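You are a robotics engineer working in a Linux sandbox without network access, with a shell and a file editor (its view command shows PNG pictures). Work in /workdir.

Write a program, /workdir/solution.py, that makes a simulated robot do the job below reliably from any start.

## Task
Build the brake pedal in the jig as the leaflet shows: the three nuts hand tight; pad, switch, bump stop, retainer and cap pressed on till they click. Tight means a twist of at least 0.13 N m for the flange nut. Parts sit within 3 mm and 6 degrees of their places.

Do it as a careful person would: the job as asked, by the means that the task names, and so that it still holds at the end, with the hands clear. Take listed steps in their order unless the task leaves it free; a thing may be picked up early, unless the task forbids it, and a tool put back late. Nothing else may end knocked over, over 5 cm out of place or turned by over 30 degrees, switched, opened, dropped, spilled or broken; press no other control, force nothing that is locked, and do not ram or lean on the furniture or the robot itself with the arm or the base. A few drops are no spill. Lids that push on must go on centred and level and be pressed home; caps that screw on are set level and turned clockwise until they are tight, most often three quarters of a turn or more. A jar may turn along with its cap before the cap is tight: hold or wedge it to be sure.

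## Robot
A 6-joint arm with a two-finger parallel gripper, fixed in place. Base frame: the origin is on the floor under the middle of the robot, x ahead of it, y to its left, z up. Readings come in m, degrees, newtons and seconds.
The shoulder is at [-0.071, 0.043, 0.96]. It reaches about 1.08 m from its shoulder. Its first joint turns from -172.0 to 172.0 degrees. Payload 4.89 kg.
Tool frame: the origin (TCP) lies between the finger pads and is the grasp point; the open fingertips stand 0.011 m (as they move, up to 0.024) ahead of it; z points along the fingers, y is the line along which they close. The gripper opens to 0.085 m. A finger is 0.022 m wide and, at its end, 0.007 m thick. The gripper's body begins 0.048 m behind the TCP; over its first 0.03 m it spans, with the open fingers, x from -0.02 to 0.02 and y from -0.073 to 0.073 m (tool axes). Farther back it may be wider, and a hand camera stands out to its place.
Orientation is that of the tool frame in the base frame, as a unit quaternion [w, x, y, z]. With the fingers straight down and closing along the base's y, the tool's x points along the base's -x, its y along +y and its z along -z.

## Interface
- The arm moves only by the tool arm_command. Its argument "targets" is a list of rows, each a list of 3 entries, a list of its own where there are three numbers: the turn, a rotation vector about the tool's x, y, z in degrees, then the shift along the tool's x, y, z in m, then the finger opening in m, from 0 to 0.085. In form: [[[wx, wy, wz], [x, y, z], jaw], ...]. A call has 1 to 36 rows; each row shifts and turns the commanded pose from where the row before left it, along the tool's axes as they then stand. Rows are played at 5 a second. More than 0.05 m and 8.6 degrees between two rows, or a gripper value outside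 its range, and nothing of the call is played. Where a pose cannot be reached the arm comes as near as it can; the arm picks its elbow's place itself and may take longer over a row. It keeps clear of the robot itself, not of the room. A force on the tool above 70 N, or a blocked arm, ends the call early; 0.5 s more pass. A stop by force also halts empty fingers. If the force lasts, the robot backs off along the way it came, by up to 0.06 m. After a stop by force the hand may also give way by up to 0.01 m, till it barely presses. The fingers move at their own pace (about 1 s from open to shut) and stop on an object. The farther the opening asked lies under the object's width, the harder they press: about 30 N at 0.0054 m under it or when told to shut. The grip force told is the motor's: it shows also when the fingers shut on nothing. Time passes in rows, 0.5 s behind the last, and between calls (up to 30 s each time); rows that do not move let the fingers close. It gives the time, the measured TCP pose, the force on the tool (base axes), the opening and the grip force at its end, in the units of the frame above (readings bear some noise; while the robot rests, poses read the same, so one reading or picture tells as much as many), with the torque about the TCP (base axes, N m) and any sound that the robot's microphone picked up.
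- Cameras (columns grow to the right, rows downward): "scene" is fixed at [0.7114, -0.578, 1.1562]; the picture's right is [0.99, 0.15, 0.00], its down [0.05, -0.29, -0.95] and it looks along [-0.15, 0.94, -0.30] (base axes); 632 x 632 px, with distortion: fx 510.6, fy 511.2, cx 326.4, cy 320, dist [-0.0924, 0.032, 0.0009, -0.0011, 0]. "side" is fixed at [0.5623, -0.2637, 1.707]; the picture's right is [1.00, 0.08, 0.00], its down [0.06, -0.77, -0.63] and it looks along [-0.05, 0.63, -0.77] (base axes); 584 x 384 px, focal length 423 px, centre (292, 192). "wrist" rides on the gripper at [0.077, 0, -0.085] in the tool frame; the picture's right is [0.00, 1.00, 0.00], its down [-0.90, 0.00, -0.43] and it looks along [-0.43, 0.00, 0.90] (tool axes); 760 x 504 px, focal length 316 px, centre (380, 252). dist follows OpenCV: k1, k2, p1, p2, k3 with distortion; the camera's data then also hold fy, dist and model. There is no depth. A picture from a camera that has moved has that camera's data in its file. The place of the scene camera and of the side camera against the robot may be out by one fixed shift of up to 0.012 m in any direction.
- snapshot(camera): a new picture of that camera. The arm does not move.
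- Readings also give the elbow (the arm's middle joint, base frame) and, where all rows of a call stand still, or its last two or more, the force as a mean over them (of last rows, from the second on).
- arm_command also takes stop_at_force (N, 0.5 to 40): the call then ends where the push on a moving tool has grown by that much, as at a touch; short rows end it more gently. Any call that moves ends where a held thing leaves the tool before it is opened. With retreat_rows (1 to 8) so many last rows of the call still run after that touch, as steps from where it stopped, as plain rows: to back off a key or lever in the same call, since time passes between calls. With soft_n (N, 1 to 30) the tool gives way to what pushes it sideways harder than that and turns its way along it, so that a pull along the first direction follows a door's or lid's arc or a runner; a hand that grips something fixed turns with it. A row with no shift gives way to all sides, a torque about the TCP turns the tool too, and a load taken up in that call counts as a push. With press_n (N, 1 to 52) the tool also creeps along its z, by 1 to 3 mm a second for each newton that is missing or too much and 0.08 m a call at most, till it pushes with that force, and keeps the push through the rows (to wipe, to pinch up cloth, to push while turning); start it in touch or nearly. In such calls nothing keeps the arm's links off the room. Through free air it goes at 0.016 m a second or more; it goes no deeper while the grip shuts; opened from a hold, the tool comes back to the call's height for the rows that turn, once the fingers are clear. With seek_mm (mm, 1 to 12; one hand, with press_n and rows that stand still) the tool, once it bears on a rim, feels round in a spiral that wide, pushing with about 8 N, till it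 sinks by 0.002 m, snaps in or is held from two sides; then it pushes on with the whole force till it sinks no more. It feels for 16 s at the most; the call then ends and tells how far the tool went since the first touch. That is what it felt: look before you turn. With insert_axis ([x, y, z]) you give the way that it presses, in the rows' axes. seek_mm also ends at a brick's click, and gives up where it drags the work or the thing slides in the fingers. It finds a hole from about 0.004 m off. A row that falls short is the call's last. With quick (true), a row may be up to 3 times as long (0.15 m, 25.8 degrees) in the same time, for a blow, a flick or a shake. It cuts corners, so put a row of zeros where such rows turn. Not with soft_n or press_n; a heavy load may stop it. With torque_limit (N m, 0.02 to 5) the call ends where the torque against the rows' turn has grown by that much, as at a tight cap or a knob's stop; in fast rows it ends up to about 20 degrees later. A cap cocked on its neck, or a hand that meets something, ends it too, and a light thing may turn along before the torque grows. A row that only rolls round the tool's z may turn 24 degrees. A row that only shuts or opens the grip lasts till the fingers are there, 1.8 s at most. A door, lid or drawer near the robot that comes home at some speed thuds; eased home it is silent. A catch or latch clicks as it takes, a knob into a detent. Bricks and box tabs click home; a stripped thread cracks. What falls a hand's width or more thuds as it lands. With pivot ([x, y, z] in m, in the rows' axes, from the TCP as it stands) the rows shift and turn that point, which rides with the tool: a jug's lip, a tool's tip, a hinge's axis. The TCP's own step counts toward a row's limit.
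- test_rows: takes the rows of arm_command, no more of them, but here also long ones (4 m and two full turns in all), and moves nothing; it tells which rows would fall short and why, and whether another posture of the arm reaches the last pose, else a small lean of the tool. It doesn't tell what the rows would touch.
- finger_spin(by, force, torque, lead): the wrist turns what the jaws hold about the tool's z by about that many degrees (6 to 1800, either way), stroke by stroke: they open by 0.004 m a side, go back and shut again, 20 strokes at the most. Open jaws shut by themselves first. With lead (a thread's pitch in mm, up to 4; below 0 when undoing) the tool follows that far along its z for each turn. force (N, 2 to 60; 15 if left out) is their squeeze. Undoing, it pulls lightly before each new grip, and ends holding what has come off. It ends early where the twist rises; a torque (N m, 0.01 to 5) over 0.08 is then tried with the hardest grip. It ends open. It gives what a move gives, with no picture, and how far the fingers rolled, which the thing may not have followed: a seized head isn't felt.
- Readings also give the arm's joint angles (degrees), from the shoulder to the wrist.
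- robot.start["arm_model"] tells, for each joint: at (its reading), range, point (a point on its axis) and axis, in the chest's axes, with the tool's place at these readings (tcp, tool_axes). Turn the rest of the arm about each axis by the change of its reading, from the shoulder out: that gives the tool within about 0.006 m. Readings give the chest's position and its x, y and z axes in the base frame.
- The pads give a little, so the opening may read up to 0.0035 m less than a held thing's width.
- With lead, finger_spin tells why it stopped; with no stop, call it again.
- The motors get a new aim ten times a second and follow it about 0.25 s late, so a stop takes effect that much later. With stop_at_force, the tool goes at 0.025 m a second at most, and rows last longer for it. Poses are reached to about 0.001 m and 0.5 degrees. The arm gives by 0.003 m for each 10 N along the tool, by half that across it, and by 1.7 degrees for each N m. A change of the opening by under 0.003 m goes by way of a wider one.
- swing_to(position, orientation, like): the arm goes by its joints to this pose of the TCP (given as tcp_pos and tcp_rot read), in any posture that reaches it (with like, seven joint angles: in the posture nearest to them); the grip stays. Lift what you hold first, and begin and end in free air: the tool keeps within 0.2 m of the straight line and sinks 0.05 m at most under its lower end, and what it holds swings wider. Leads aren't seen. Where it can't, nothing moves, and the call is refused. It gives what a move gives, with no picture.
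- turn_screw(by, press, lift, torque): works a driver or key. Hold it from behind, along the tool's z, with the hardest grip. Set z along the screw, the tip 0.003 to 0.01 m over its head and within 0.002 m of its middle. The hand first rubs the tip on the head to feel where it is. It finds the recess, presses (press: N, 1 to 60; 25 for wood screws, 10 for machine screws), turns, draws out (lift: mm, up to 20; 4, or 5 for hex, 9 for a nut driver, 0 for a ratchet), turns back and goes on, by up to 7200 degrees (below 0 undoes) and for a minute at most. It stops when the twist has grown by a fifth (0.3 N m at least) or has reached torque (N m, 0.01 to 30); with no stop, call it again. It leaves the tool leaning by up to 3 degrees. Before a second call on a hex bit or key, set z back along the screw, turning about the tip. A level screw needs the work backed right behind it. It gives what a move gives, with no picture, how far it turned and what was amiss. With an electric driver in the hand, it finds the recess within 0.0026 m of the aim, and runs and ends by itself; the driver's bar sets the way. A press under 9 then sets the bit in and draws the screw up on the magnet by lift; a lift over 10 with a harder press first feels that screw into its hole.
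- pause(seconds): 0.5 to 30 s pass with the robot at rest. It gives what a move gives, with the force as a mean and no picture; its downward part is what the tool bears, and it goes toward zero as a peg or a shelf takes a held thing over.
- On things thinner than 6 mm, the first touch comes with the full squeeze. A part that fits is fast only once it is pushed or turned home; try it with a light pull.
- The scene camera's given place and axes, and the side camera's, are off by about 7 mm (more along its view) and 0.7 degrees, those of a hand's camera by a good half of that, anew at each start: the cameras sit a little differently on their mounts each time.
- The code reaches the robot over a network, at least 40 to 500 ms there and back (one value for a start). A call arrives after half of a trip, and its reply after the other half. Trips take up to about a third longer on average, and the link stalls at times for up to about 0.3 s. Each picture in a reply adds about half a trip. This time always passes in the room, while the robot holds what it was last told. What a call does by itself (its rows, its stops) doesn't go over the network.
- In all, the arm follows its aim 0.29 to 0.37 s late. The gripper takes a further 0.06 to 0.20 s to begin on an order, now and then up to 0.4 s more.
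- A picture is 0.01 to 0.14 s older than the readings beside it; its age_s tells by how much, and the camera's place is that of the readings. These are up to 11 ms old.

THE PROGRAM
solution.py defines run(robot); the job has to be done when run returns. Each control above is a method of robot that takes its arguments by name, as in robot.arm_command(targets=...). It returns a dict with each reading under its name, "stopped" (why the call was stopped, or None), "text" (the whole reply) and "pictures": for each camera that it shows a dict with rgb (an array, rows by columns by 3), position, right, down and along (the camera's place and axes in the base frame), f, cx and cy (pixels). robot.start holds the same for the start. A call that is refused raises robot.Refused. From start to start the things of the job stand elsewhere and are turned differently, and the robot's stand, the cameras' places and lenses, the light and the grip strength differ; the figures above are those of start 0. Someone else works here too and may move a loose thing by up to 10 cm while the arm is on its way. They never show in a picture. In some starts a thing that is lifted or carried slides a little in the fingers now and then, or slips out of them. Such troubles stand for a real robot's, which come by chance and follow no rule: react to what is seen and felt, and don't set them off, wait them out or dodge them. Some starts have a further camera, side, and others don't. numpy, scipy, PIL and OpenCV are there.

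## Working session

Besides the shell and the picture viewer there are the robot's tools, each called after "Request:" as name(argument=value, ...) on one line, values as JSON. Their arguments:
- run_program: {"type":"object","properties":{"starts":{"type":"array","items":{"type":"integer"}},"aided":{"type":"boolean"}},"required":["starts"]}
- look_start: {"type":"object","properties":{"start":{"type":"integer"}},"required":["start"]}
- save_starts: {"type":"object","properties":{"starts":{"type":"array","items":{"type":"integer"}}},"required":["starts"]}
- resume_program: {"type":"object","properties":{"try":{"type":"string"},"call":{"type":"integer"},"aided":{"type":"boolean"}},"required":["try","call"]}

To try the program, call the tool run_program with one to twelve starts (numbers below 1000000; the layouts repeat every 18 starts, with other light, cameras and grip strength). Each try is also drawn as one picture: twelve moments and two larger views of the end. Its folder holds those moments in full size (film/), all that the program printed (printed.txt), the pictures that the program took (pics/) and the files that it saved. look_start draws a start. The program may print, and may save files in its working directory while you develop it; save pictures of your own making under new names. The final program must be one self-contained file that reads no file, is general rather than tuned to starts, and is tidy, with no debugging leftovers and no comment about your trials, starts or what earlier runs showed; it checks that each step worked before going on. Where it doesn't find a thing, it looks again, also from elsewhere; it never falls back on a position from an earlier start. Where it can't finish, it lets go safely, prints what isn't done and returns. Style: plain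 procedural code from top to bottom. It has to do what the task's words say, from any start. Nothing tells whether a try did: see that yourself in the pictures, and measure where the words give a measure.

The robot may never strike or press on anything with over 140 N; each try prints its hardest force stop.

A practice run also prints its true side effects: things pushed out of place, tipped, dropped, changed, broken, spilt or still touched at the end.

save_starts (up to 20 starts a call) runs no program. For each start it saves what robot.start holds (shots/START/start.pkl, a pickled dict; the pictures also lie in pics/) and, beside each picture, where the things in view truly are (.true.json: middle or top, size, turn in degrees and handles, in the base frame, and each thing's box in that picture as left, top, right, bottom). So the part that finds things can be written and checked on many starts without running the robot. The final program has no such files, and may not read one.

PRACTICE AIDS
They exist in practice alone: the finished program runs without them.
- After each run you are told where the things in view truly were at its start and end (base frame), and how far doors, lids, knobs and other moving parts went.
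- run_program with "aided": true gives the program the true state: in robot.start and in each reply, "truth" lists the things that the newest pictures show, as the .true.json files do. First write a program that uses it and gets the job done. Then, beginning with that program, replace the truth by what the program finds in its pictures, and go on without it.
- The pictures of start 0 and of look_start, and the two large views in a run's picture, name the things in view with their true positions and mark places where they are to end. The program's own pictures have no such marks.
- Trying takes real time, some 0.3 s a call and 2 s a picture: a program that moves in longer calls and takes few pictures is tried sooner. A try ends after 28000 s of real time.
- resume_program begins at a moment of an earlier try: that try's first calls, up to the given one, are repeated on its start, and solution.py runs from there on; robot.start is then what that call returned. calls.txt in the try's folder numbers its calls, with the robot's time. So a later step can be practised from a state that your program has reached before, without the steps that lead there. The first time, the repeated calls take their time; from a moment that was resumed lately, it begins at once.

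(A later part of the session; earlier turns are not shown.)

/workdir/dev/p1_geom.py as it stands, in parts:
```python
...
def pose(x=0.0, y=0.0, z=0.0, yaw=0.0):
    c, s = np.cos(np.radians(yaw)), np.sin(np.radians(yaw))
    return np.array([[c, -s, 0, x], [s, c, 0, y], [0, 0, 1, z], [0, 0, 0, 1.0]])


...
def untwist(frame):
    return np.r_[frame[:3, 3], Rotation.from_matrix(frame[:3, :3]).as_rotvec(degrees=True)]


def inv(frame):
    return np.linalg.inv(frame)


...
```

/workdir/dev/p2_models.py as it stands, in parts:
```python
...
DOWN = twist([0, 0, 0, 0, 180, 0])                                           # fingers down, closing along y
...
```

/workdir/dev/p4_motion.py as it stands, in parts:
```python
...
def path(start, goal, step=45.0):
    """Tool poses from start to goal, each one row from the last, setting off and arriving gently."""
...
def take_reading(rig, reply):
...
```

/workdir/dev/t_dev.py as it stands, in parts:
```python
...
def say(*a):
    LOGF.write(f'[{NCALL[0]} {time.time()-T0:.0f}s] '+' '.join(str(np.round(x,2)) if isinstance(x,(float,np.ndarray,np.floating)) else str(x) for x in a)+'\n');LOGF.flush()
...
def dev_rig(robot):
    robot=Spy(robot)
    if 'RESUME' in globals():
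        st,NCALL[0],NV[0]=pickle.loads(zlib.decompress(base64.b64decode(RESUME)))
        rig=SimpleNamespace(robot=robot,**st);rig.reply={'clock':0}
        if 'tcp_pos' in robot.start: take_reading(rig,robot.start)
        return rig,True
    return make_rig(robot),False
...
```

```bash
cd /workdir/dev; cat p7_room.py p8_handle.py p9_build.py t_dev.py t_a.py build.py lib.py
```

```text
# ---------------------------------------------------------------- room for the hand

MARGINS = (0.5, 1.5, 3, 5, 8)
MAP_SIZE = 900
CLEAR_HEIGHT = 128    # above the bench: higher than the finished pedal
BACK_OF_BENCH = [box(-600, 900, 345, 700, 0, 160, spacing=200), box(-600, 900, 470, 700, 0, 900, spacing=200)]
LEAFLET_ROOM = [box(-212, 212, y, 175, 0, min(1.74 * y + 16, 266), spacing=200) for y in range(-3, 150, 6)]


def hand_points(jaw):
    """Points all over the hand, in the tool's frame."""
    points = []
    for k, block in enumerate(hand_blocks(jaw)):
        spacing = 3 if k < 4 else 6 if k < 15 else 9
        x, y, z = (np.linspace(low, high, int((high - low) / spacing) + 2) for low, high in block.reshape(3, 2))
        grid = np.stack(np.meshgrid(x, y, z[::-1][::2 if k < 15 else 3]), -1).reshape(-1, 3)
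        outside = (grid[:, 2] == z[-1]) | np.isin(grid[:, 0], x[[0, -1]]) | np.isin(grid[:, 1], y[[0, -1]])
        points.append(grid[outside] + [0, 0, 0 if k < 2 else 1])
    return np.vstack(points)


def height_map(standing, corner, floor):
    """How high the things stand, in cells of 1 mm from the corner on."""
    shapes = []
    for solids, frame in standing:
        for solid in solids:
            placed = frame @ solid.at
            points = apply(placed, solid.edges[:, :3])
            if solid.profile is None and placed[2, 2] > 0.999:
                outline = solid.outline @ placed[:2, :2].T + placed[:2, 3]
            else:
                outline = cv2.convexHull(points[:, :2].astype(np.float32))[:, 0]
            shapes.append((points[:, 2].max(), np.round((outline - corner) * 16).astype(np.int32)))
    top = np.full((MAP_SIZE, MAP_SIZE), floor, np.float32)
    for z, outline in sorted(shapes, key=lambda shape: shape[0]):
        cv2.fillPoly(top, [outline], float(z), shift=4)
    return top


def surroundings(rig, centre, part, with_part=False):
    """Height maps round the centre, one for each margin by which things other than the part are widened."""
    corner = centre[:2] - MAP_SIZE / 2
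    standing = [thing for thing in things(rig, part) if thing[0] is not LEAFLET]
    top = height_map(standing + [(BACK_OF_BENCH, rig.jig), (LEAFLET_ROOM, rig.leaflet)], corner, rig.jig[2, 3])
    own = height_map([(KINDS[part.name].solids, part.frame)] if with_part else [], corner, 0)
    discs = [cv2.getStructuringElement(cv2.MORPH_ELLIPSE, (2 * int(margin) + 1,) * 2) for margin in MARGINS]
    return SimpleNamespace(corner=corner, tops=[np.maximum(cv2.dilate(top, disc), own) for disc in discs])


def clearance(room, tool, hand):
    """The widest margin with which the hand (as points) and the wrist can come straight down to this pose."""
    joints = arm_posture(tool)[3]
    wrist = [joints + offset for offset in np.c_[np.vstack([circle(0, 0, 60, 8), [(0, 0)]]), np.full(9, -65)]]
    points = np.vstack([apply(tool, hand), *wrist])
    columns, rows = np.clip(np.round(points[:, :2] - room.corner), 0, MAP_SIZE - 1).astype(int).T
    return max([0] + [margin for margin, top in zip(MARGINS, room.tops) if (points[:, 2] > top[rows, columns]).all()])


def moving_points(rig):
    """The hand and what it carries, in the tool's frame."""
    points = hand_points(rig.width)[::5]
    return np.vstack([points, apply(rig.held, KINDS[rig.carried.name].points[::3])]) if rig.carried else points


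def raised(rig, tool, points):
    """The tool pose, lifted till the points that ride with it are above all that stands on the bench."""
    return pose(z=max(0, rig.jig[2, 3] + CLEAR_HEIGHT - apply(tool, points)[:, 2].min())) @ tool


def travel(rig, goal):
    """Goes up, across and down to the goal, keeping within reach and away from the leaflet."""
    points = moving_points(rig)
    start, end = raised(rig, rig.tool, points), raised(rig, goal, points)

    def free(tool):
        x, y, z = apply(inv(rig.leaflet) @ tool, points).T
        return arm_posture(tool)[2] < 808 and not ((np.abs(x) < 230) & (z < 280) & (y > z / 1.74 - 20)).any()

    def drawn_in(tool):
        polar = to_polar(tool)
        return from_polar([min(polar[0], 600), *polar[1:]])

    if gap(rig.tool, goal) < 6 and np.linalg.norm(untwist(inv(rig.tool) @ goal)[3:]) < 6:
        stops = []
    elif all(free(tool) for tool in path(start, end)):
        stops = [start, end]
    else:
        stops = [start, drawn_in(start), drawn_in(end), end]
    move(rig, *stops, goal, step=35.0 if rig.carried else 48.0)


# ---------------------------------------------------------------- taking hold of a part

ALL_ROUND = np.arange(0, 360, 10)

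# Ways to hold each kind: x, y, height of the fingertips, width, and the directions in which the fingers may close.
GRIPS = {
    "housing": [(25, 64.65, 30, 6.7, (90, 270)), (0, 0, 58, 9.8, ALL_ROUND)],
    "washer": [(0, 0, -1.8, 25.8, ALL_ROUND), (0, 0, 0.3, 25.8, ALL_ROUND)],
    "lower bush": [(0, 0, 6, 18, ALL_ROUND)],
    "bump stop": [(0, 0, 10, 15.9, ALL_ROUND)],
    "switch": [(0, 0, 10, 20, (0, 180))],
    "arm": [(111, 0.55, 4, 22.1, (90.5, 270.5))],
    "upper bush": [(0, 0, 10.5, 26, ALL_ROUND)],
    "rod": [(0, 0, 1.5, 19.6, (-30, -20, -10, 0, 10, 20, 30, 150, 160, 170, 180, 190, 200, 210))],
    "sleeve": [(0, 0, 2.5, 17.9, ALL_ROUND)],
    "retainer": [(0, 0, 2, 17.9, ALL_ROUND)],
    "spacer": [(0, 0, 30, 16.8, ALL_ROUND), (0, 0, 38, 16.8, ALL_ROUND)],
    "spring": [(0, 0, 2.5, 23, (-22, 158))],
    "cover": [(24, 39.25, 6.5, 10.9, (90, 270))],
    "nut": [(0, 0, 3, 16.7, np.arange(0, 360, 60))],
    "pad": [(0, 0.75, 22, 67.6, (0, 180)), (0, 0.75, 28, 15.5, (90, 270))],
    "cap": [(0, 0, 2, 16, ALL_ROUND)],
}


def grips_of(name, leans):
    """Tool poses in the part's frame, leaning about the line along which the fingers close."""
    for rank, (x, y, z, width, directions) in enumerate(GRIPS[name]):
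        for direction in directions:
            for lean in leans:
                corner = 11 * np.sin(np.radians(lean)) / (0.15 + abs(np.sin(np.radians(lean))))
                tips = pose(x, y, z + (11 - abs(corner)) * abs(np.sin(np.radians(lean))), direction - 90)
                tool = tips @ twist([0, 0, 0, 0, lean, 0]) @ DOWN @ pose(corner, 0, -tip_reach(width))
                yield SimpleNamespace(tool=tool, width=width, lean=abs(lean), rank=rank)


def goals_like(name, goal):
    """All poses in which the part is as good as at the goal."""
    return [goal @ pose(yaw=yaw) for yaw in np.arange(0, 360, KINDS[name].period or 7.5)]


def within_reach(rig, tool, hanging):
    """Whether the arm gets to this pose from above, with something hanging so far below the TCP."""
    high = pose(z=max(0, rig.jig[2, 3] + CLEAR_HEIGHT + hanging - tool[2, 3])) @ tool
    return reachable(tool) and reachable(high)


def best_placing(rig, room, grip, goals, drop):
    """Of the part's goals, the one with the most room for the hand that holds it so: its worth, and that goal."""
    hand = np.vstack([hand_points(grip.width), hand_points(grip.width + 6)])
    best = (0, None)
    for goal in goals:
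        tool = pose(z=drop) @ goal @ grip.tool
        if within_reach(rig, tool, grip.tool[2, 3]):
            margin = clearance(room, tool, hand)
            worth = margin and margin + 1 - abs(arm_posture(tool)[1]) / 180
            best = max(best, (worth, goal), key=lambda entry: entry[0])
    return best


def choose_grip(rig, part, leans, goal=None, drop=0):
    """The grip with the most room where the part lies, and at its goal if that is given; None if there is none."""
    here = surroundings(rig, part.frame[:3, 3], part, with_part=True)
    there = None if goal is None else surroundings(rig, goal[:3, 3], part)
    hands, placings = {}, {}
    best, best_worth = None, -np.inf
    for grip in grips_of(part.name, leans):
        tool = part.frame @ grip.tool
        if not within_reach(rig, tool, grip.tool[2, 3]):
            continue
        for spare in (12, 7):
            if (grip.width, spare) not in hands:
                hands[grip.width, spare] = hand_points(grip.width + spare)
            margin = clearance(here, tool, hands[grip.width, spare])
            if margin and there:
                key = (grip.rank, grip.lean, yaw_of(grip.tool) if KINDS[part.name].period == 360 else 0)
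                if key not in placings:
                    placings[key] = best_placing(rig, there, grip, goals_like(part.name, goal), drop)[0]
                margin = min(margin, 2 * placings[key])
            worth = min(margin, 5) + 0.1 * margin + 0.3 * spare - 4 * grip.rank - 0.3 * grip.lean
            worth -= abs(arm_posture(tool)[1]) / 180
            if margin and worth > best_worth:
                best, best_worth = SimpleNamespace(**vars(grip), opening=grip.width + spare, margin=margin), worth
    return best


def lower_to(rig, tool, force=6.0, **options):
    """Moves slowly to the pose, stopping at a touch; gives how far above it the tool ended."""
    count = int(np.linalg.norm(tool[:3, 3] - rig.tool[:3, 3]) / 4) + 1
    change = untwist(inv(rig.tool) @ tool)
    rig.stopped = play(rig, [rig.tool @ twist(change * (k + 1) / count) for k in range(count)], stop_at_force=force,
                       **options)
    return rig.tool[2, 3] - tool[2, 3]


def check_part(rig, part, views, radius=8):
    """Refines the part's pose from new views; False if it is no longer there."""
    sort = KINDS[part.name]
    others = things(rig, part)
    turns = (-4, -2, 0, 2, 4) if sort.period else (0,)
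    frame = scan(views[0], sort.solids, part.frame, radius, turns, others, sort.middle)
    frame = fit(views, sort.solids, frame, LEVEL, others, about=frame @ pose(*sort.middle))
    if likeness(views, part.name, frame, others) < 0.3:
        return False
    part.frame = frame
    return True


def grasp(rig, part, grip):
    """Takes the part with this grip after a last look at it; False if it has moved or was missed."""
    sort = KINDS[part.name]
    tool = part.frame @ grip.tool
    rise = max(apply(part.frame, sort.points)[:, 2].max() + 18 - (tool[2, 3] - tip_reach(grip.width)), 32)
    rig.jaw = min(grip.opening, OPEN)
    travel(rig, pose(z=rise) @ tool)
    settle(rig, pose(z=rise) @ tool, 1.0)
    if not check_part(rig, part, [look(rig)]) or gap(part.frame @ grip.tool, tool) > max(3, grip.margin):
        return False
    tool = part.frame @ grip.tool
    settle(rig, pose(z=rise) @ tool, 1.0)
    if lower_to(rig, tool) > 2.5:
        move(rig, pose(z=rise) @ rig.tool)
        return False
    settle(rig, tool, 0.5)
    set_jaw(rig, 0)
    if not -4.5 < rig.width - grip.width < 2:
        set_jaw(rig, grip.opening)
        move(rig, pose(z=rise) @ rig.tool)
        return False
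    off = untwist(inv(rig.tool) @ tool)
    rig.carried, rig.held, rig.grip = part, twist(off * [1, 0, 1, 0, 1, 0]) @ inv(grip.tool), grip
    part.frame = None
    return True


def let_go(rig, spare=6):
    """Opens the fingers and lifts them off the part."""
    part = rig.carried
    part.frame = rig.tool @ rig.held
    rig.carried = None
    set_jaw(rig, rig.grip.width + spare)


# ---------------------------------------------------------------- the survey

def feel_bench(rig):
    """The bench's height, from a touch of the shut fingers on the jig's plate."""
    rig.jaw = 0.0
    plate = rig.jig @ pose(205, 15, 12 + tip_reach(0), 90) @ DOWN
    move(rig, pose(z=110) @ plate, pose(z=8) @ plate)
    lower_to(rig, pose(z=-6) @ plate, 4.0)
    height = rig.tool[2, 3] - tip_reach(0) - 12
    touched = rig.stopped
    rig.jaw = OPEN
    move(rig, pose(z=110) @ plate)
    if not touched:
        raise Trouble("the jig's plate was not felt")
    return height


def find_leaflet(rig, views):
    """The pose of the leaflet that stands behind the jig."""
    frame = scan(views[0], LEAFLET, rig.jig @ pose(115, 230, 0), 160, range(-16, 17, 2))
    frame = scan(views[0], LEAFLET, frame, 20, (-1, 0, 1))
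    return fit(views, LEAFLET, frame, LEVEL, blurs=(4, 2.5, 1.5))


def survey(rig):
    """Views of the whole bench, each place from at least two sides."""
    stations = [(-200, 140, 90), (150, 140, 90), (500, 140, 90), (500, -110, 90), (150, -110, 90), (-200, -110, 90),
                (-280, 30, 180), (-50, 30, 180), (180, 30, 180), (410, 30, 180), (620, 30, 180)]
    views = []
    for x, y, yaw in stations:
        move(rig, looking_at(apply(rig.jig, [x, y, 0]), yaw_of(rig.jig) + yaw, 335), step=48.0)
        views.append(look(rig))
    return views


def find_washers(rig, views, washers):
    """Finds washers on the rack: on a bar, leaning against one or lying between them."""
    rack = next(part.frame for part in rig.parts if part.name == "rack")
    others = things(rig)
    starts = [pose(bar, 0, 12) for bar in (-30, 30)] + [pose(x, 0, 4) for x in (-12, 12)]
    starts += [twist([bar + 8 * side, 0, 10, 0, 32 * side, 0]) for bar in (-30, 30) for side in (-1, 1)]
    offers = []
    for start in starts:
        for view in views[:2]:
            frame = scan(view, WASHER, rack @ start, 16)
            frame = fit(views, WASHER, frame, (10, 10, 3, 8, 8, 0.01), others)
            offers.append((agreement(views, WASHER, frame, others)[0], frame))
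    for score, frame in sorted(offers, key=lambda offer: -offer[0]):
        waiting = [part for part in washers if part.frame is None]
        if score > 0.35 and waiting and all(gap(frame, other) > 18 for solids, other in things(rig) if solids is WASHER):
            waiting[0].frame, waiting[0].score = frame, score


def close_views(rig, point, distance, yaws):
    views = []
    rig.jaw = OPEN
    for yaw in yaws:
        travel(rig, looking_at(point, yaw, distance))
        views.append(look(rig))
    return views


def prepare(rig):
    rig.jig, overview = find_jig(rig)
    views = calibrate(rig)
    rig.leaflet = find_leaflet(rig, [overview])
    views += survey(rig)
    rig.leaflet = fit(views, LEAFLET, rig.leaflet, LEVEL, blurs=(4, 2.5, 1.5))
    rig.parts = [SimpleNamespace(name=name, frame=None, fitted=False) for name in KINDS for _ in range(KINDS[name].count)]
    identify(rig, views, [part for part in rig.parts if part.name != "washer"])
    rack = next(part for part in rig.parts if part.name == "rack")
    views = close_views(rig, rack.frame[:3, 3], 200, yaw_of(rig.jig) + np.array([180, 90, 0]))
    check_part(rig, rack, views)
    find_washers(rig, views, [part for part in rig.parts if part.name == "washer"])
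import pickle,time,os,base64,traceback,zlib
np.set_printoptions(suppress=True,linewidth=200,precision=2)
LOGF=open('log.txt','w');NCALL=[0];NV=[0];T0=time.time()
def say(*a):
    LOGF.write(f'[{NCALL[0]} {time.time()-T0:.0f}s] '+' '.join(str(np.round(x,2)) if isinstance(x,(float,np.ndarray,np.floating)) else str(x) for x in a)+'\n');LOGF.flush()
class Spy:
    def __init__(s,robot): s._r=robot;s.start=robot.start;s.Refused=robot.Refused
    def __getattr__(s,n):
        f=getattr(s._r,n)
        def g(**k):
            r=f(**k);NCALL[0]+=1
            if n!='snapshot':
                extra={a:b for a,b in r.items() if a not in ('stopped','text','clock','tcp_pos','tcp_rot','wrist_force','ft_torque','grip_width','grip_force','joint angles','elbow','chest position','chest axes','pictures','truth','joints allow a turn about the tool\'s z of')}
                opts={a:b for a,b in k.items() if a!='targets'}
                if r.get('stopped') or extra or opts or VERBOSE: say('  >',n,len(k.get('targets',[])),opts,'p',np.array(r['tcp_pos'])*1000,'F',r['wrist_force'],'T',r['ft_torque'],'w',r['grip_width'],r['stopped'] or '',extra or '')
            return r
        return g
VERBOSE=False
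def state(rig): return {k:v for k,v in vars(rig).items() if k not in ('robot','reply')}
_look=look
def look(rig):
    v=_look(rig);NV[0]+=1
    ok,png=cv2.imencode('.png',v.rgb)
    pickle.dump((png,v.tool,v.jaw,v.f,v.centre,state(rig)),open(f'v{NV[0]:03d}.pkl','wb'));v.n=NV[0];say('  view',NV[0])
    return v
def checkpoint(rig,name):
    pickle.dump((state(rig),NCALL[0],NV[0]),open(f'cp_{name}.pkl','wb'));say('CHECKPOINT',name,'call',NCALL[0],'clock',rig.reply['clock'])
def dev_rig(robot):
    robot=Spy(robot)
    if 'RESUME' in globals():
        st,NCALL[0],NV[0]=pickle.loads(zlib.decompress(base64.b64decode(RESUME)))
        rig=SimpleNamespace(robot=robot,**st);rig.reply={'clock':0}
        if 'tcp_pos' in robot.start: take_reading(rig,robot.start)
        return rig,True
    return make_rig(robot),False
def rel(rig,frame): return untwist(inv(rig.jig@pose(z=RAIL_TOP))@frame)
def run(robot):
    global VERBOSE
    rig,resumed=dev_rig(robot)
    if not resumed:
        prepare(rig)
        say('jig',untwist(rig.jig),'mount',untwist(inv(CAMERA)@rig.mount))
        for p in rig.parts: say(p.name,None if p.frame is None else rel(rig,p.frame),getattr(p,'score',None))
        checkpoint(rig,'prepared')
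    VERBOSE=True
    part=rig.parts[0];goal=rig.jig@pose(z=RAIL_TOP)
    grip=choose_grip(rig,part,(0,10,-10,20,-20,30,-30,40,-40),goal)
    say(vars(grip))
    say(grasp(rig,part,grip))
    take_reading(rig,rig.robot.pause(seconds=0.5))
    move(rig,pose(z=30)@rig.tool,step=10)
    take_reading(rig,rig.robot.pause(seconds=1))
    look(rig)
    checkpoint(rig,'lifted')
    travel(rig,pose(z=20)@goal@inv(rig.held))
    settle(rig,pose(z=20)@goal@inv(rig.held))
    look(rig)
    checkpoint(rig,'hover')
import sys,glob,base64,zlib,pickle
# usage: build.py [tail.py ...] [cp file]  -> /workdir/solution.py
src=''.join(open(f).read() for f in sorted(glob.glob('/workdir/dev/p[0-9]*_*.py')))
for t in sys.argv[1:]:
    if t.endswith('.pkl'):
        b=open(t,'rb').read();src+='\nRESUME=%r\n'%base64.b64encode(zlib.compress(b)).decode();print('resume at call',pickle.loads(b)[1])
    else: src+='\n\n'+open('/workdir/dev/'+t).read()
compile(src,'solution.py','exec')
open('/workdir/solution.py','w').write(src)
print(len(src.splitlines()),'lines')
import glob,pickle,sys,time,json
from PIL import Image
for f in sorted(glob.glob('/workdir/dev/p[0-9]_*.py')): exec(compile(open(f).read(),f,'exec'))
def mont(ims,cols,out='/workdir/m.png'):
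    h=max(i.shape[0] for i in ims);w=max(i.shape[1] for i in ims)
    W=np.zeros((h*((len(ims)+cols-1)//cols),w*cols,3),np.uint8)
    for k,i in enumerate(ims):
        if i.ndim==2: i=np.dstack([i]*3)
        W[(k//cols)*h:(k//cols)*h+i.shape[0],(k%cols)*w:(k%cols)*w+i.shape[1]]=i
    Image.fromarray(W).save(out)
def rpose(r):
    w,x,y,z=r['tcp_rot'];T=np.eye(4);T[:3,:3]=Rotation.from_quat([x,y,z,w]).as_matrix();T[:3,3]=np.array(r['tcp_pos'])*1000;return T
def overlay(v,things,size=400,others=(),pad=16,label=None,full=False):
    U=[seen_edges(v,s,T,others)[1] for s,T in things];u=np.vstack(U+[np.zeros((0,2))])
    if full or len(u)<3: c=np.array([380,252.]);s=size/760;sz=(size,int(size*504/760))
    else: c=(u.min(0)+u.max(0))/2;s=size/((u.max(0)-u.min(0)).max()+pad);sz=(size,size)
    o=np.array(sz)/2
    im=cv2.warpAffine(np.clip(v.image*0.5+v.rgb*0.5,0,255).astype(np.uint8),np.array([[s,0,o[0]-c[0]*s],[0,s,o[1]-c[1]*s]]),sz,flags=cv2.INTER_CUBIC)
    for q in (u-c)*s+o: cv2.circle(im,tuple(np.round(q*8).astype(int)),5,(255,0,255),-1,cv2.LINE_AA,3)
    if label: cv2.putText(im,label,(3,14),0,0.45,(255,0,0),1,cv2.LINE_AA)
    return im
def ldview(path,mount=None):
    rgb,tool,jaw,f,c=pickle.load(open(path,'rb'))[:5]
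    return make_view(dict(rgb=rgb,f=f,cx=c[0],cy=c[1]),tool,CAMERA if mount is None else mount,jaw)
def ldsurvey(d):
    S=pickle.load(open(d+'/survey.pkl','rb'))
    V=[make_view(dict(rgb=l[0],f=l[3],cx=l[4][0],cy=l[4][1]),l[1],S['mount'],l[2]) for l in S['log']]
    return V,S
```

```bash
cd /workdir/dev; python build.py t_dev.py t_a.py
```

```text
1218 lines
```

Request:
run_program(starts=[2,5,4,14], aided=true)

```text
start 2: the program ran to its end; ended at 173 s after 65 calls; force stops 0; side effects: bp housing is still touched; picture: runs/010_start2/film.png
truly, at the start (base frame, m): 
truly, at the end (base frame, m):

start 5: the program ran to its end; ended at 161 s after 63 calls; force stops 0; side effects: bp housing is still touched; picture: runs/010_start5/film.png
truly, at the start (base frame, m): 
truly, at the end (base frame, m):

start 4: the program ran to its end; ended at 160 s after 59 calls; force stops 0; side effects: bp housing is still touched; picture: runs/010_start4/film.png
truly, at the start (base frame, m): pedal housing middle [0.347, 0.691, 0.786], turned -172.0 degrees; bare pedal arm middle [0.327, 0.377, 0.763], turned -37.0 degrees; thrust washer middle [0.506, 0.159, 0.753], turned -43.0 degrees; flanged bush middle [0.613, 0.032, 0.748], turned 121.0 degrees; spacer tube middle [0.507, 0.063, 0.768], turned 125.0 degrees; thrust washer middle [0.542, 0.116, 0.753], turned -31.0 degrees; flanged bush middle [0.589, 0.171, 0.748], turned -75.0 degrees; spacer tube middle [0.638, 0.066, 0.768], turned -60.0 degrees; push rod middle [0.074, 0.56, 0.745], turned -134.0 degrees; spring sleeve middle [0.594, 0.247, 0.748], turned -72.0 degrees; return spring middle [0.796, 0.176, 0.747], turned -146.0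 degrees; housing cover middle [0.09, 0.663, 0.751], turned -53.0 degrees; ribbed pad middle [0.625, 0.292, 0.765], turned 137.0 degrees; rod retainer middle [0.526, 0.2, 0.746], turned -79.0 degrees; bump stop middle [0.617, 0.218, 0.754], turned -135.0 degrees; stop lamp switch middle [0.675, 0.347, 0.755], turned 80.0 degrees
truly, at the end (base frame, m): pedal housing middle [0.376, 0.504, 0.827], turned -45.0 degrees; bare pedal arm middle [0.327, 0.377, 0.763], turned -37.0 degrees; thrust washer middle [0.506, 0.159, 0.753], turned -43.0 degrees; flanged bush middle [0.613, 0.032, 0.748], turned 121.0 degrees; spacer tube middle [0.507, 0.063, 0.768], turned 125.0 degrees; thrust washer middle [0.542, 0.116, 0.753], turned -31.0 degrees; flanged bush middle [0.589, 0.171, 0.748], turned -75.0 degrees; spacer tube middle [0.638, 0.066, 0.768], turned -60.0 degrees; push rod middle [0.074, 0.56, 0.745], turned -134.0 degrees; spring sleeve middle [0.594, 0.247, 0.748], turned -72.0 degrees; return spring middle [0.796, 0.176, 0.747], turned -146.0 degrees; housing cover middle [0.09, 0.663, 0.751], turned -53.0 degrees; ribbed pad middle [0.625, 0.292, 0.765], turned 137.0 degrees; rod retainer middle [0.526, 0.2, 0.746], turned -79.0 degrees; bump stop middle [0.617, 0.218, 0.754], turned -135.0 degrees; stop lamp switch middle [0.675, 0.347, 0.755], turned 80.0 degrees

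start 14: the program crashed; ended at 148 s after 62 calls; force stops 0; side effects: none; picture: runs/010_start14/film.png
truly, at the start (base frame, m): pedal housing middle [0.575, 0.672, 0.786], turned -45.0 degrees; bare pedal arm middle [0.314, 0.488, 0.763], turned -40.0 degrees; thrust washer middle [0.538, 0.266, 0.753], turned -43.0 degrees; flanged bush middle [0.614, 0.165, 0.748], turned 89.0 degrees; spacer tube middle [0.711, 0.511, 0.768], turned -59.0 degrees; thrust washer middle [0.575, 0.217, 0.753], turned -45.0 degrees; flanged bush middle [0.648, 0.261, 0.748], turned -40.0 degrees; spacer tube middle [0.674, 0.549, 0.768], turned 101.0 degrees; push rod middle [0.118, 0.694, 0.745], turned -167.0 degrees; spring sleeve middle [0.715, 0.277, 0.748], turned -120.0 degrees; return spring middle [0.714, 0.081, 0.747], turned -18.0 degrees; housing cover middle [0.255, 0.744, 0.751], turned -29.0 degrees; ribbed pad middle [0.833, 0.555, 0.765], turned 178.0 degrees; rod retainer middle [0.547, 0.318, 0.746], turned -174.0 degrees; bump stop middle [0.887, 0.491, 0.754], turned 67.0 degrees; stop lamp switch middle [0.799, 0.437, 0.755], turned 16.0 degrees
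truly, at the end (base frame, m): pedal housing middle [0.575, 0.672, 0.786], turned -45.0 degrees; bare pedal arm middle [0.314, 0.488, 0.763], turned -40.0 degrees; thrust washer middle [0.538, 0.266, 0.753], turned -43.0 degrees; flanged bush middle [0.614, 0.165, 0.748], turned 89.0 degrees; spacer tube middle [0.711, 0.511, 0.768], turned -59.0 degrees; thrust washer middle [0.575, 0.217, 0.753], turned -45.0 degrees; flanged bush middle [0.648, 0.261, 0.748], turned -40.0 degrees; spacer tube middle [0.674, 0.549, 0.768], turned 101.0 degrees; push rod middle [0.118, 0.694, 0.745], turned -167.0 degrees; spring sleeve middle [0.715, 0.277, 0.748], turned -120.0 degrees; return spring middle [0.714, 0.081, 0.747], turned -18.0 degrees; housing cover middle [0.255, 0.744, 0.751], turned -29.0 degrees; ribbed pad middle [0.833, 0.555, 0.765], turned 178.0 degrees; rod retainer middle [0.547, 0.318, 0.746], turned -174.0 degrees; bump stop middle [0.887, 0.491, 0.754], turned 67.0 degrees; stop lamp switch middle [0.799, 0.437, 0.755], turned 16.0 degrees
Traceback (most recent call last):
ValueError: not enough values to unpack (expected 2, got 0)

During handling of the above exception, another exception occurred:

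Traceback (most recent call last):
  File "solution.py", line 1215, in run
    travel(rig,pose(z=20)@goal@inv(rig.held))
                               ~~~^^^^^^^^^^
  File "solution.py", line 34, in inv
    return np.linalg.inv(frame)
           ~~~~~~~~~~~~~^^^^^^^
numpy.linalg.LinAlgError: 0-dimensional array given. Array must be at least two-dimensional
```

```bash
cd /workdir; for s in 2 4 14; do echo == $s; grep -v ' view ' runs/010_start$s/log.txt | cut -c1-260; done
```

```text
== 2
[17 70s]   > arm_command 4 {'stop_at_force': 4.0} p [579.7 452.3 776. ] F [-0.5, 0.2, 0.2] T [0.0, 0.02, 0.01] w 0.0 stopped in row 4: the force on the tool changed by as much as was asked; the commanded pose now lies on the row's line, as far along as the too
[46 245s] jig [424.23 587.15 740.35   0.     0.   -45.12] mount [ 1.36 -0.93 -1.01 -0.29 -0.15  0.06]
[46 245s] housing [-177.81  112.85  -22.     -0.      0.   -117.56] 0.65
[46 245s] cover [-256.14  -69.17  -22.     -0.      0.    170.49] 0.73
[46 245s] arm [  44.25 -107.85  -22.     -0.      0.    -11.7 ] 0.59
[46 245s] rack [ 388.51 -154.49  -22.     -0.     -0.    179.94] 0.43
[46 245s] rod [-198.5  -181.2   -22.     -0.      0.   -100.22] 0.52
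[46 245s] pad [366.25  37.38 -22.    -0.    -0.   109.72] 0.57
[46 245s] switch [ 490.24 -137.22  -22.     -0.      0.    173.89] 0.63
[46 245s] spring [481.45  -5.34 -22.    -0.    -0.    11.42] 0.53
[46 245s] spacer [311.04 114.85 -22.    -0.    -0.    45.12] 0.81
[46 245s] spacer [497.02 152.68 -22.     0.    -0.    45.12] 0.8
[46 245s] bump stop [460.76  93.52 -22.     0.    -0.    45.12] 0.76
[46 245s] retainer [224.19 137.15 -22.    -0.    -0.    45.12] 0.72
[46 245s] sleeve [-20.45 124.23 -22.    -0.    -0.    45.12] 0.79
[46 245s] cap [ 472.4  -187.05  -22.     -0.     -0.     45.12] 0.71
[46 245s] lower bush [440.01 206.03 -22.    -0.    -0.    45.12] 0.68
[46 245s] upper bush [425.98 -77.26 -22.    -0.     0.    45.12] 0.7
[46 245s] nut [294.95 184.57 -22.    -0.    -0.    85.1 ] 0.52
[46 245s] nut [548.63 -56.34 -22.    -0.    -0.    77.42] 0.5
[46 245s] nut [ 589.14 -183.3   -22.     -0.     -0.     71.9 ] 0.48
[46 245s] washer [ 418.31 -154.39  -10.34    2.6     1.21  179.93] 0.7
[46 245s] washer [ 362.3  -152.6   -10.02   -2.69   -1.49  179.93] 0.63
[46 245s] CHECKPOINT prepared call 46 clock 133.6
[46 247s] {'tool': array([[ 1.  , -0.  , -0.  , 25.  ],
       [-0.  , -1.  ,  0.  , 64.65],
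       [-0.  ,  0.  , -1.  , 54.15],
       [ 0.  ,  0.  ,  0.  ,  1.  ]]), 'width': 6.7, 'lean': 0, 'rank': 0, 'opening': 18.7, 'margin': 8}
[47 252s]   > arm_command 20 {} p [373.8 727.1 871.4] F [-0.1, 0.2, 0.4] T [0.02, -0.03, 0.05] w 0.02  
[48 254s]   > arm_command 1 {} p [374.6 723.7 873.4] F [0.7, 0.3, 0.3] T [0.01, -0.03, -0.04] w 0.02  
[50 259s]   > arm_command 20 {'stop_at_force': 6.0} p [375.3 722.4 795.3] F [-0.7, -0.4, -0.1] T [0.0, -0.01, -0.01] w 0.02  
[51 260s]   > arm_command 1 {} p [375.3 722.4 795.5] F [-0.7, 0.1, 0.0] T [0.01, 0.01, 0.01] w 0.02  
[52 261s]   > arm_command 1 {} p [373.9 722.9 794.6] F [0.2, 0.0, 0.1] T [-0.03, 0.01, -0.01] w 0.02  
[53 262s]   > arm_command 1 {} p [375.1 723.1 794.2] F [-0.1, -0.1, 0.4] T [0.0, 0.0, 0.02] w 0.02  
[54 263s]   > arm_command 1 {} p [373.6 723.8 793.3] F [0.2, -0.1, -1.2] T [-0.02, -0.04, 0.01] w 0.02  
[55 264s]   > arm_command 1 {} p [373.6 723.7 793.5] F [-0.5, 0.2, 0.1] T [0.15, -0.35, -0.02] w 0.01  {'mean force': [0.06, -0.2, 0.05]}
[55 264s] True
[56 266s]   > pause 0 {'seconds': 0.5} p [373.6 723.7 793.4] F [-0.4, -0.6, 1.0] T [-0.11, 0.15, 0.09] w 0.01  {'mean force': [-0.58, -0.51, 0.62]}
[57 269s]   > arm_command 6 {} p [374.3 724.1 824.1] F [0.3, 1.3, -4.5] T [-0.16, -0.06, 0.01] w 0.01  
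[58 272s]   > pause 0 {'seconds': 1} p [374.3 724.1 823.9] F [-0.9, 0.3, -4.2] T [-0.17, -0.01, 0.01] w 0.01  {'mean force': [0.06, -0.01, -4.19]}
[59 274s] CHECKPOINT lifted call 59 clock 160.4
[60 282s]   > arm_command 30 {} p [487.7 616.9 833.4] F [0.4, 0.4, -4.5] T [0.1, -0.11, 0.0] w 0.01  
[61 285s]   > arm_command 1 {} p [488.3 613.4 836.1] F [-0.6, -0.1, -3.6] T [0.11, -0.11, -0.02] w 0.01  
[62 286s]   > arm_command 1 {} p [487.9 614.7 836.3] F [0.6, -0.9, -3.8] T [0.08, -0.11, 0.04] w 0.01  
[63 287s]   > arm_command 1 {} p [488.1 614.9 836. ] F [0.4, 1.3, -4.1] T [0.09, -0.12, 0.01] w 0.01  
[64 289s]   > arm_command 1 {} p [488.4 615.2 835.2] F [-0.7, 0.0, -4.4] T [0.11, -0.11, -0.01] w 0.01  
[65 290s] CHECKPOINT hover call 65 clock 172.6
== 4
[17 62s]   > arm_command 4 {'stop_at_force': 4.0} p [508.7 380.8 776.1] F [-0.7, -0.1, 1.7] T [-0.01, 0.04, 0.03] w 0.0 stopped in row 4: the force on the tool changed by as much as was asked; the commanded pose now lies on the row's line, as far along as the 
[46 260s] jig [353.51 516.22 740.33  -0.    -0.   -45.14] mount [ 3.36  4.22 -0.13 -0.48  0.23  0.17]
[46 260s] housing [-119.45  142.59  -22.     -0.      0.   -127.06] 0.72
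[46 260s] cover [-317.3   -99.94  -22.      0.     -0.     -7.58] 0.74
[46 260s] arm [ -51.98 -121.1   -22.     -0.      0.      8.23] 0.71
[46 260s] rack [ 390.22 -154.36  -22.      0.     -0.    179.98] 0.47
[46 260s] rod [-273.49 -168.05  -22.     -0.      0.    -86.52] 0.54
[46 260s] pad [351.34  32.92 -22.    -0.     0.     2.04] 0.62
[46 260s] switch [347.06 108.5  -22.     0.    -0.   125.88] 0.62
[46 260s] spring [ 536.31   87.31  -22.     -0.      0.   -101.48] 0.47
[46 260s] spacer [ 519.68 -116.02  -22.      0.      0.     45.14] 0.82
[46 260s] spacer [ 429.48 -211.31  -22.      0.      0.     45.14] 0.82
[46 260s] bump stop [397.14 -23.98 -22.     0.     0.    45.14] 0.85
[46 260s] retainer [ 346.4  -101.2   -22.      0.      0.     45.14] 0.77
[46 260s] sleeve [360.27 -20.16 -22.     0.     0.    45.14] 0.72
[46 260s] cap [ 232.18 -205.54  -22.      0.      0.     45.14] 0.77
[46 260s] lower bush [ 525.97 -158.59  -22.      0.      0.     45.14] 0.67
[46 260s] upper bush [411.25 -77.17 -22.     0.     0.    45.14] 0.78
[46 260s] nut [463.14   8.71 -22.     0.     0.    86.49] 0.63
[46 260s] nut [ 627.57 -159.22  -22.      0.      0.     47.05] 0.56
[46 260s] nut [ 292.75 -140.99  -22.      0.      0.     98.27] 0.56
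[46 260s] washer [ 416.77 -149.48   -9.6     8.89   -0.05  179.4 ] 0.76
[46 260s] washer [ 361.11 -144.49   -9.33   -2.02    1.58  179.96] 0.67
[46 260s] CHECKPOINT prepared call 46 clock 129.3
[46 261s] {'tool': array([[ 1.  , -0.  , -0.  , 25.  ],
       [-0.  , -1.  ,  0.  , 64.65],
       [-0.  ,  0.  , -1.  , 54.15],
       [ 0.  ,  0.  ,  0.  ,  1.  ]]), 'width': 6.7, 'lean': 0, 'rank': 0, 'opening': 18.7, 'margin': 8}
[47 266s]   > arm_command 20 {} p [354.2 634.2 872.9] F [0.6, 0.1, -0.6] T [-0.03, 0.02, 0.0] w 0.02  
[49 273s]   > arm_command 20 {'stop_at_force': 6.0} p [355.1 634.3 794.4] F [0.1, -0.3, 0.2] T [-0.01, -0.01, 0.01] w 0.02  
[50 273s]   > arm_command 1 {} p [353.8 634.6 794.6] F [-0.6, 0.3, 0.3] T [-0.02, -0.01, 0.02] w 0.02  
[51 275s]   > arm_command 1 {} p [353.8 634.5 794.6] F [-0.2, 0.5, -0.5] T [0.08, -0.25, 0.01] w 0.01  {'mean force': [0.03, -0.15, 0.17]}
[51 275s] True
[52 278s]   > pause 0 {'seconds': 0.5} p [353.9 634.5 794.6] F [-0.5, -0.8, -0.9] T [-0.01, 0.13, 0.01] w 0.01  {'mean force': [0.09, -0.48, 0.76]}
[53 280s]   > arm_command 6 {} p [353.8 634.1 824.7] F [-0.2, 0.9, -4.5] T [-0.12, -0.05, 0.04] w 0.01  
[54 282s]   > pause 0 {'seconds': 1} p [353.8 634.1 824.5] F [0.2, 0.1, -4.2] T [-0.15, -0.04, 0.0] w 0.01  {'mean force': [-0.12, -0.11, -4.2]}
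[55 284s] CHECKPOINT lifted call 55 clock 149.8
[56 293s]   > arm_command 31 {} p [417.7 544.6 837.2] F [0.5, 0.9, -3.8] T [0.1, -0.15, 0.02] w 0.01  
[57 295s]   > arm_command 1 {} p [418.2 544.1 836.9] F [0.7, -0.3, -5.4] T [0.13, -0.11, -0.02] w 0.01  
[58 296s]   > arm_command 1 {} p [417.1 543.8 836.7] F [0.2, -0.2, -4.0] T [0.12, -0.13, -0.03] w 0.01  
[59 298s] CHECKPOINT hover call 59 clock 159.7
== 14
[17 68s]   > arm_command 4 {'stop_at_force': 4.0} p [544.1 488.4 775.8] F [0.1, 0.3, 0.0] T [0.0, -0.01, -0.01] w 0.0 stopped in row 4: the force on the tool changed by as much as was asked; the commanded pose now lies on the row's line, as far along as the to
[46 248s] jig [388.6  622.07 740.07  -0.    -0.   -44.79] mount [ 0.97  0.21 -6.77 -0.37  0.01 -0.35]
[46 248s] housing [ 72.06 159.72 -22.    -0.    -0.    -0.23] 0.66
[46 248s] cover [-199.54  -34.72  -22.      0.      0.     15.72] 0.72
[46 248s] arm [ -89.51 -143.78  -22.     -0.      0.      4.67] 0.6
[46 248s] rack [ 389.33 -156.12  -22.     -0.      0.   -179.93] 0.41
[46 248s] rod [-280.25 -115.6   -22.     -0.      0.   -118.83] 0.5
[46 248s] pad [361.91 265.81 -22.     0.    -0.    42.62] 0.52
[46 248s] switch [421.79 157.77 -22.     0.     0.    60.83] 0.55
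[46 248s] spring [ 613.18 -176.81  -22.     -0.      0.     26.64] 0.45
[46 248s] spacer [253.74 148.51 -22.    -0.     0.    44.79] 0.76
[46 248s] spacer [306.94 148.91 -22.     0.     0.    44.79] 0.71
[46 248s] bump stop [445.7  258.1  -22.     0.     0.    44.79] 0.76
[46 248s] retainer [ 326.99 -103.68  -22.      0.      0.     44.79] 0.64
[46 248s] sleeve [475.2  -14.71 -22.     0.     0.    44.79] 0.65
[46 248s] cap [510.17  70.1  -22.     0.     0.    44.79] 0.8
[46 248s] lower bush [ 483.07 -165.18  -22.      0.      0.     44.79] 0.61
[46 248s] upper bush [439.01 -73.89 -22.     0.     0.    44.79] 0.69
[46 248s] nut [589.7   15.09 -22.     0.     0.    77.2 ] 0.49
[46 248s] nut [344.14 -21.83 -22.     0.     0.    63.93] 0.46
[46 248s] nut [393.92  81.95 -22.     0.     0.    34.09] 0.46
[46 248s] washer [ 417.72 -156.15  -10.19   -2.86   -0.73 -179.91] 0.74
[46 248s] washer [ 356.73 -147.51   -9.81   -3.77   -1.03 -179.87] 0.67
[46 248s] CHECKPOINT prepared call 46 clock 123.5
[46 250s] {'tool': array([[-0.  , -1.  ,  0.  , -0.  ],
       [-1.  ,  0.  ,  0.  , -0.  ],
       [-0.  ,  0.  , -1.  , 82.19],
       [ 0.  ,  0.  ,  0.  ,  1.  ]]), 'width': 9.8, 'lean': 0, 'rank': 1, 'opening': 21.8, 'margin': 8}
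[47 254s]   > arm_command 17 {} p [553.2 684.4 873.8] F [-0.1, 0.5, -0.8] T [0.01, 0.02, -0.04] w 0.02  
[48 256s]   > arm_command 1 {} p [552.8 684.7 872.9] F [-0.2, -0.1, 0.3] T [-0.03, 0.02, -0.02] w 0.02  
[50 258s]   > arm_command 1 {} p [552.4 683.6 872.8] F [-0.6, -0.6, -0.5] T [0.04, 0.02, -0.01] w 0.02  
[51 260s]   > arm_command 13 {'stop_at_force': 6.0} p [553.5 684.9 821.2] F [0.0, 0.5, 0.3] T [-0.02, 0.01, 0.02] w 0.02  
[52 261s]   > arm_command 1 {} p [551.8 683.2 821.7] F [0.3, 0.6, 0.0] T [-0.01, -0.02, 0.01] w 0.02  
[53 262s]   > arm_command 1 {} p [552.9 683.3 823. ] F [0.4, -1.4, 0.0] T [0.0, 0.0, -0.01] w 0.02  
[54 263s]   > arm_command 1 {} p [551.3 685.1 821.9] F [0.1, -1.1, 0.5] T [-0.01, 0.01, 0.0] w 0.02  
[55 264s]   > arm_command 1 {} p [551.9 684.  821.3] F [0.1, 0.1, 1.3] T [0.01, 0.0, 0.03] w 0.02  
[56 266s]   > arm_command 1 {} p [551.8 683.9 821.3] F [0.4, -0.1, 0.3] T [0.09, 0.07, -0.02] w 0.01  {'mean force': [-0.09, -0.12, -0.03]}
[57 267s]   > arm_command 1 {} p [551.8 683.9 821.3] F [0.0, 0.3, -0.4] T [0.0, -0.02, -0.01] w 0.02  {'mean force': [0.02, -0.1, 0.1]}
[58 268s]   > arm_command 2 {} p [553.2 682.5 872.4] F [-0.2, 0.4, -0.6] T [-0.03, -0.02, -0.01] w 0.02  
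[58 268s] False
[59 268s]   > pause 0 {'seconds': 0.5} p [553.2 682.6 872.2] F [-0.2, 0.0, -0.4] T [-0.02, 0.01, 0.0] w 0.02  {'mean force': [-0.26, -0.02, 0.12]}
[60 270s]   > arm_command 6 {} p [551.6 683.  903.5] F [-0.1, 0.5, 0.2] T [0.03, 0.02, 0.02] w 0.02  
[61 272s]   > pause 0 {'seconds': 1} p [551.6 683.  903.4] F [-0.2, -0.1, -0.1] T [0.02, -0.02, 0.03] w 0.02  {'mean force': [0.01, 0.02, 0.04]}
[62 273s] CHECKPOINT lifted call 62 clock 148.0
```

View /workdir/runs/010_start4/film.png

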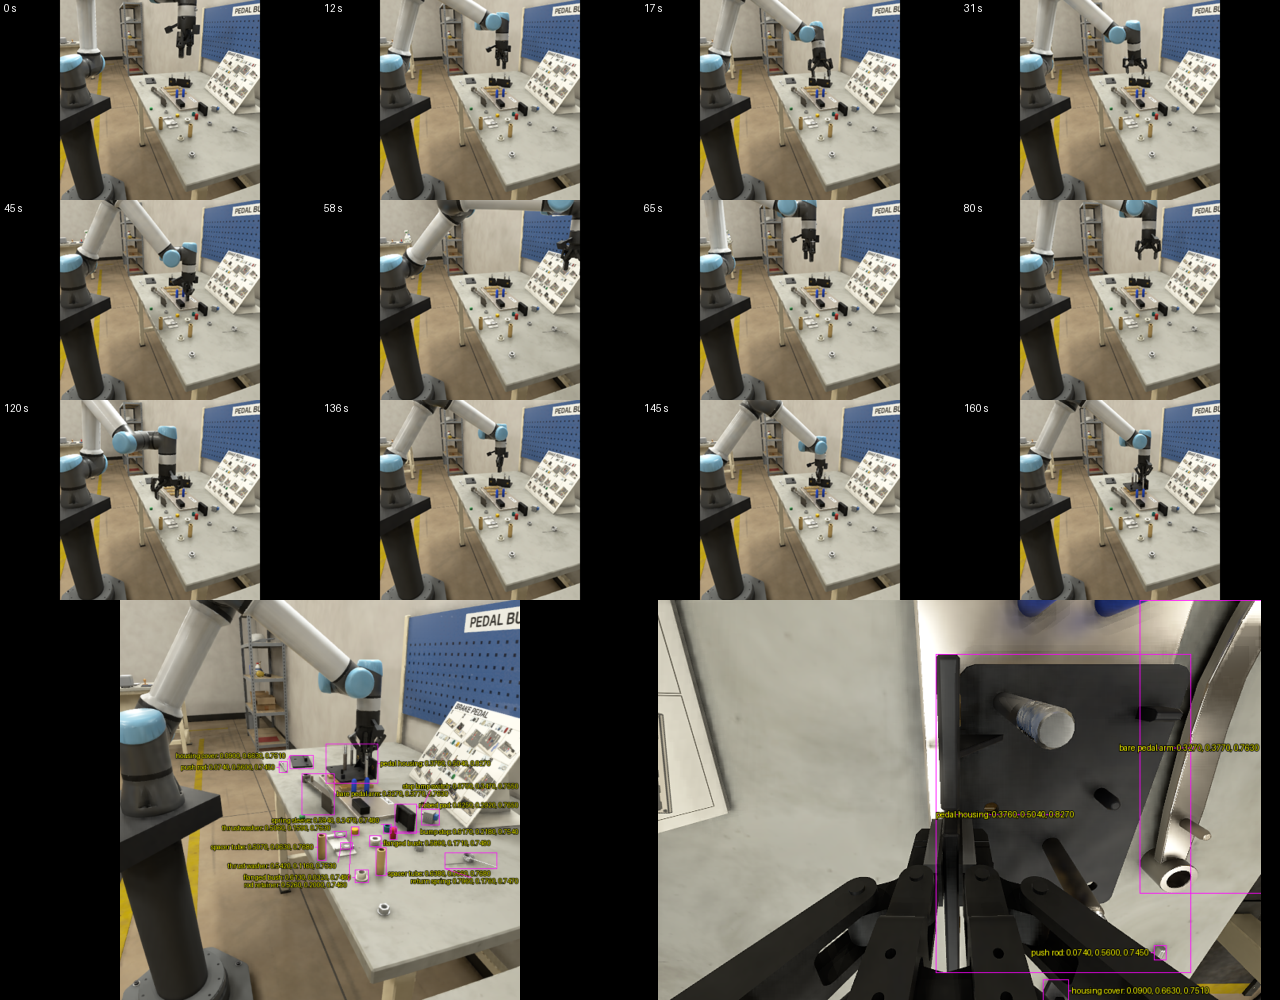

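```bash
cd /workdir; tail -12 runs/010_start14/calls.txt | cut -c1-300; ls runs/010_start14 | head -50; grep -m1 -A0 'stopped in row' runs/010_start2/log.txt; tail -14 runs/010_start4/calls.txt | cut -c1-300
```

```text
51 135.9 s arm_command
52 136.9 s arm_command
53 137.8 s arm_command
54 138.8 s arm_command
55 139.8 s arm_command
56 141.1 s arm_command
57 142.2 s arm_command
58 143.4 s arm_command
59 144.5 s pause
60 146.4 s arm_command
61 148.0 s pause
62 148.1 s snapshot
calls.txt
cp_lifted.pkl
cp_prepared.pkl
film
film.png
log.txt
pics
printed.txt
solution.py
v001.pkl
v002.pkl
v003.pkl
v004.pkl
v005.pkl
v006.pkl
v007.pkl
v008.pkl
v009.pkl
v010.pkl
v011.pkl
v012.pkl
v013.pkl
v014.pkl
v015.pkl
v016.pkl
v017.pkl
v018.pkl
v019.pkl
v020.pkl
v021.pkl
v022.pkl
v023.pkl
[17 70s]   > arm_command 4 {'stop_at_force': 4.0} p [579.7 452.3 776. ] F [-0.5, 0.2, 0.2] T [0.0, 0.02, 0.01] w 0.0 stopped in row 4: the force on the tool changed by as much as was asked; the commanded pose now lies on the row's line, as far along as the tool got {'stopped in row 4': "the force on the tool changed by as much as was asked; the commanded pose now lies on the row's line, as far along as the tool got"}
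46 129.6 s snapshot
47 136.4 s arm_command
48 136.7 s snapshot
49 142.2 s arm_command
50 143.2 s arm_command
51 144.7 s arm_command
52 146.0 s pause
53 148.1 s arm_command
54 149.8 s pause
55 150.1 s snapshot
56 157.5 s arm_command
57 158.6 s arm_command
58 159.7 s arm_command
59 160.0 s snapshot
```

```bash
cd /workdir/dev; for f in p[0-9]_*.py; do mv $f p0${f:1}; done; mv p09_build.py p09_survey.py; sed -i "s/p\[0-9\]_\*/p[0-9][0-9]_*/" lib.py; ls p*; 
python - <<'E'
s=open('t_dev.py').read()
s=s.replace("""'w',r['grip_width'],r['stopped'] or '',extra or '')""","""'w',r['grip_width']*1000,'g',r['grip_force'],(r['stopped'] or '')[:90],{a:b for a,b in extra.items() if not a.startswith('stopped')} or '')""")
open('t_dev.py','w').write(s)
E
cat > t_b.py <<'E'
def run(robot):
    rig,resumed=dev_rig(robot)
    cmd=[rig.tool.copy()]
    def go(frames,tag,**o):
        steps=[untwist(inv(a)@b) for a,b in zip([cmd[0],*frames],frames)]
        rows=[[s[3:].tolist(),(s[:3]/1000).tolist(),0.085] for s in steps]
        take_reading(rig,rig.robot.arm_command(targets=rows,**o));cmd[0]=frames[-1]
        e=untwist(pose(*-cmd[0][:3,3])@rig.tool@inv(cmd[0])@pose(*cmd[0][:3,3]))
        say(tag,e,rig.tool[:3,3])
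    rng=np.random.default_rng(0)
    for k in range(5):
        g=pose(400+rng.uniform(-80,80),520+rng.uniform(-80,80),1000,rng.uniform(-30,120))@DOWN
        go(path(cmd[0],g),'long')
        go([g],'still')
        for j in range(3):
            g=pose(z=-10)@g;go([g],'down10')
        for j in range(4):
            fr=[pose(z=-4*(i+1))@g for i in range(3)];g=fr[-1];go(fr,'guard12',stop_at_force=6)
        go([g],'still')
        go([g]*4,'still4')
E
python build.py t_dev.py t_b.py
```

```text
p00_head.py
p01_geom.py
p02_models.py
p03_vision.py
p04_motion.py
p05_find.py
p06_parts.py
p07_room.py
p08_handle.py
p09_survey.py
1216 lines
```

Request:
run_program(starts=[2], aided=true)

```text
start 2: the program ran to its end; ended at 87 s after 55 calls; force stops 0; side effects: none; picture: runs/011_start2/film.png
truly, at the start (base frame, m): 
truly, at the end (base frame, m):
```

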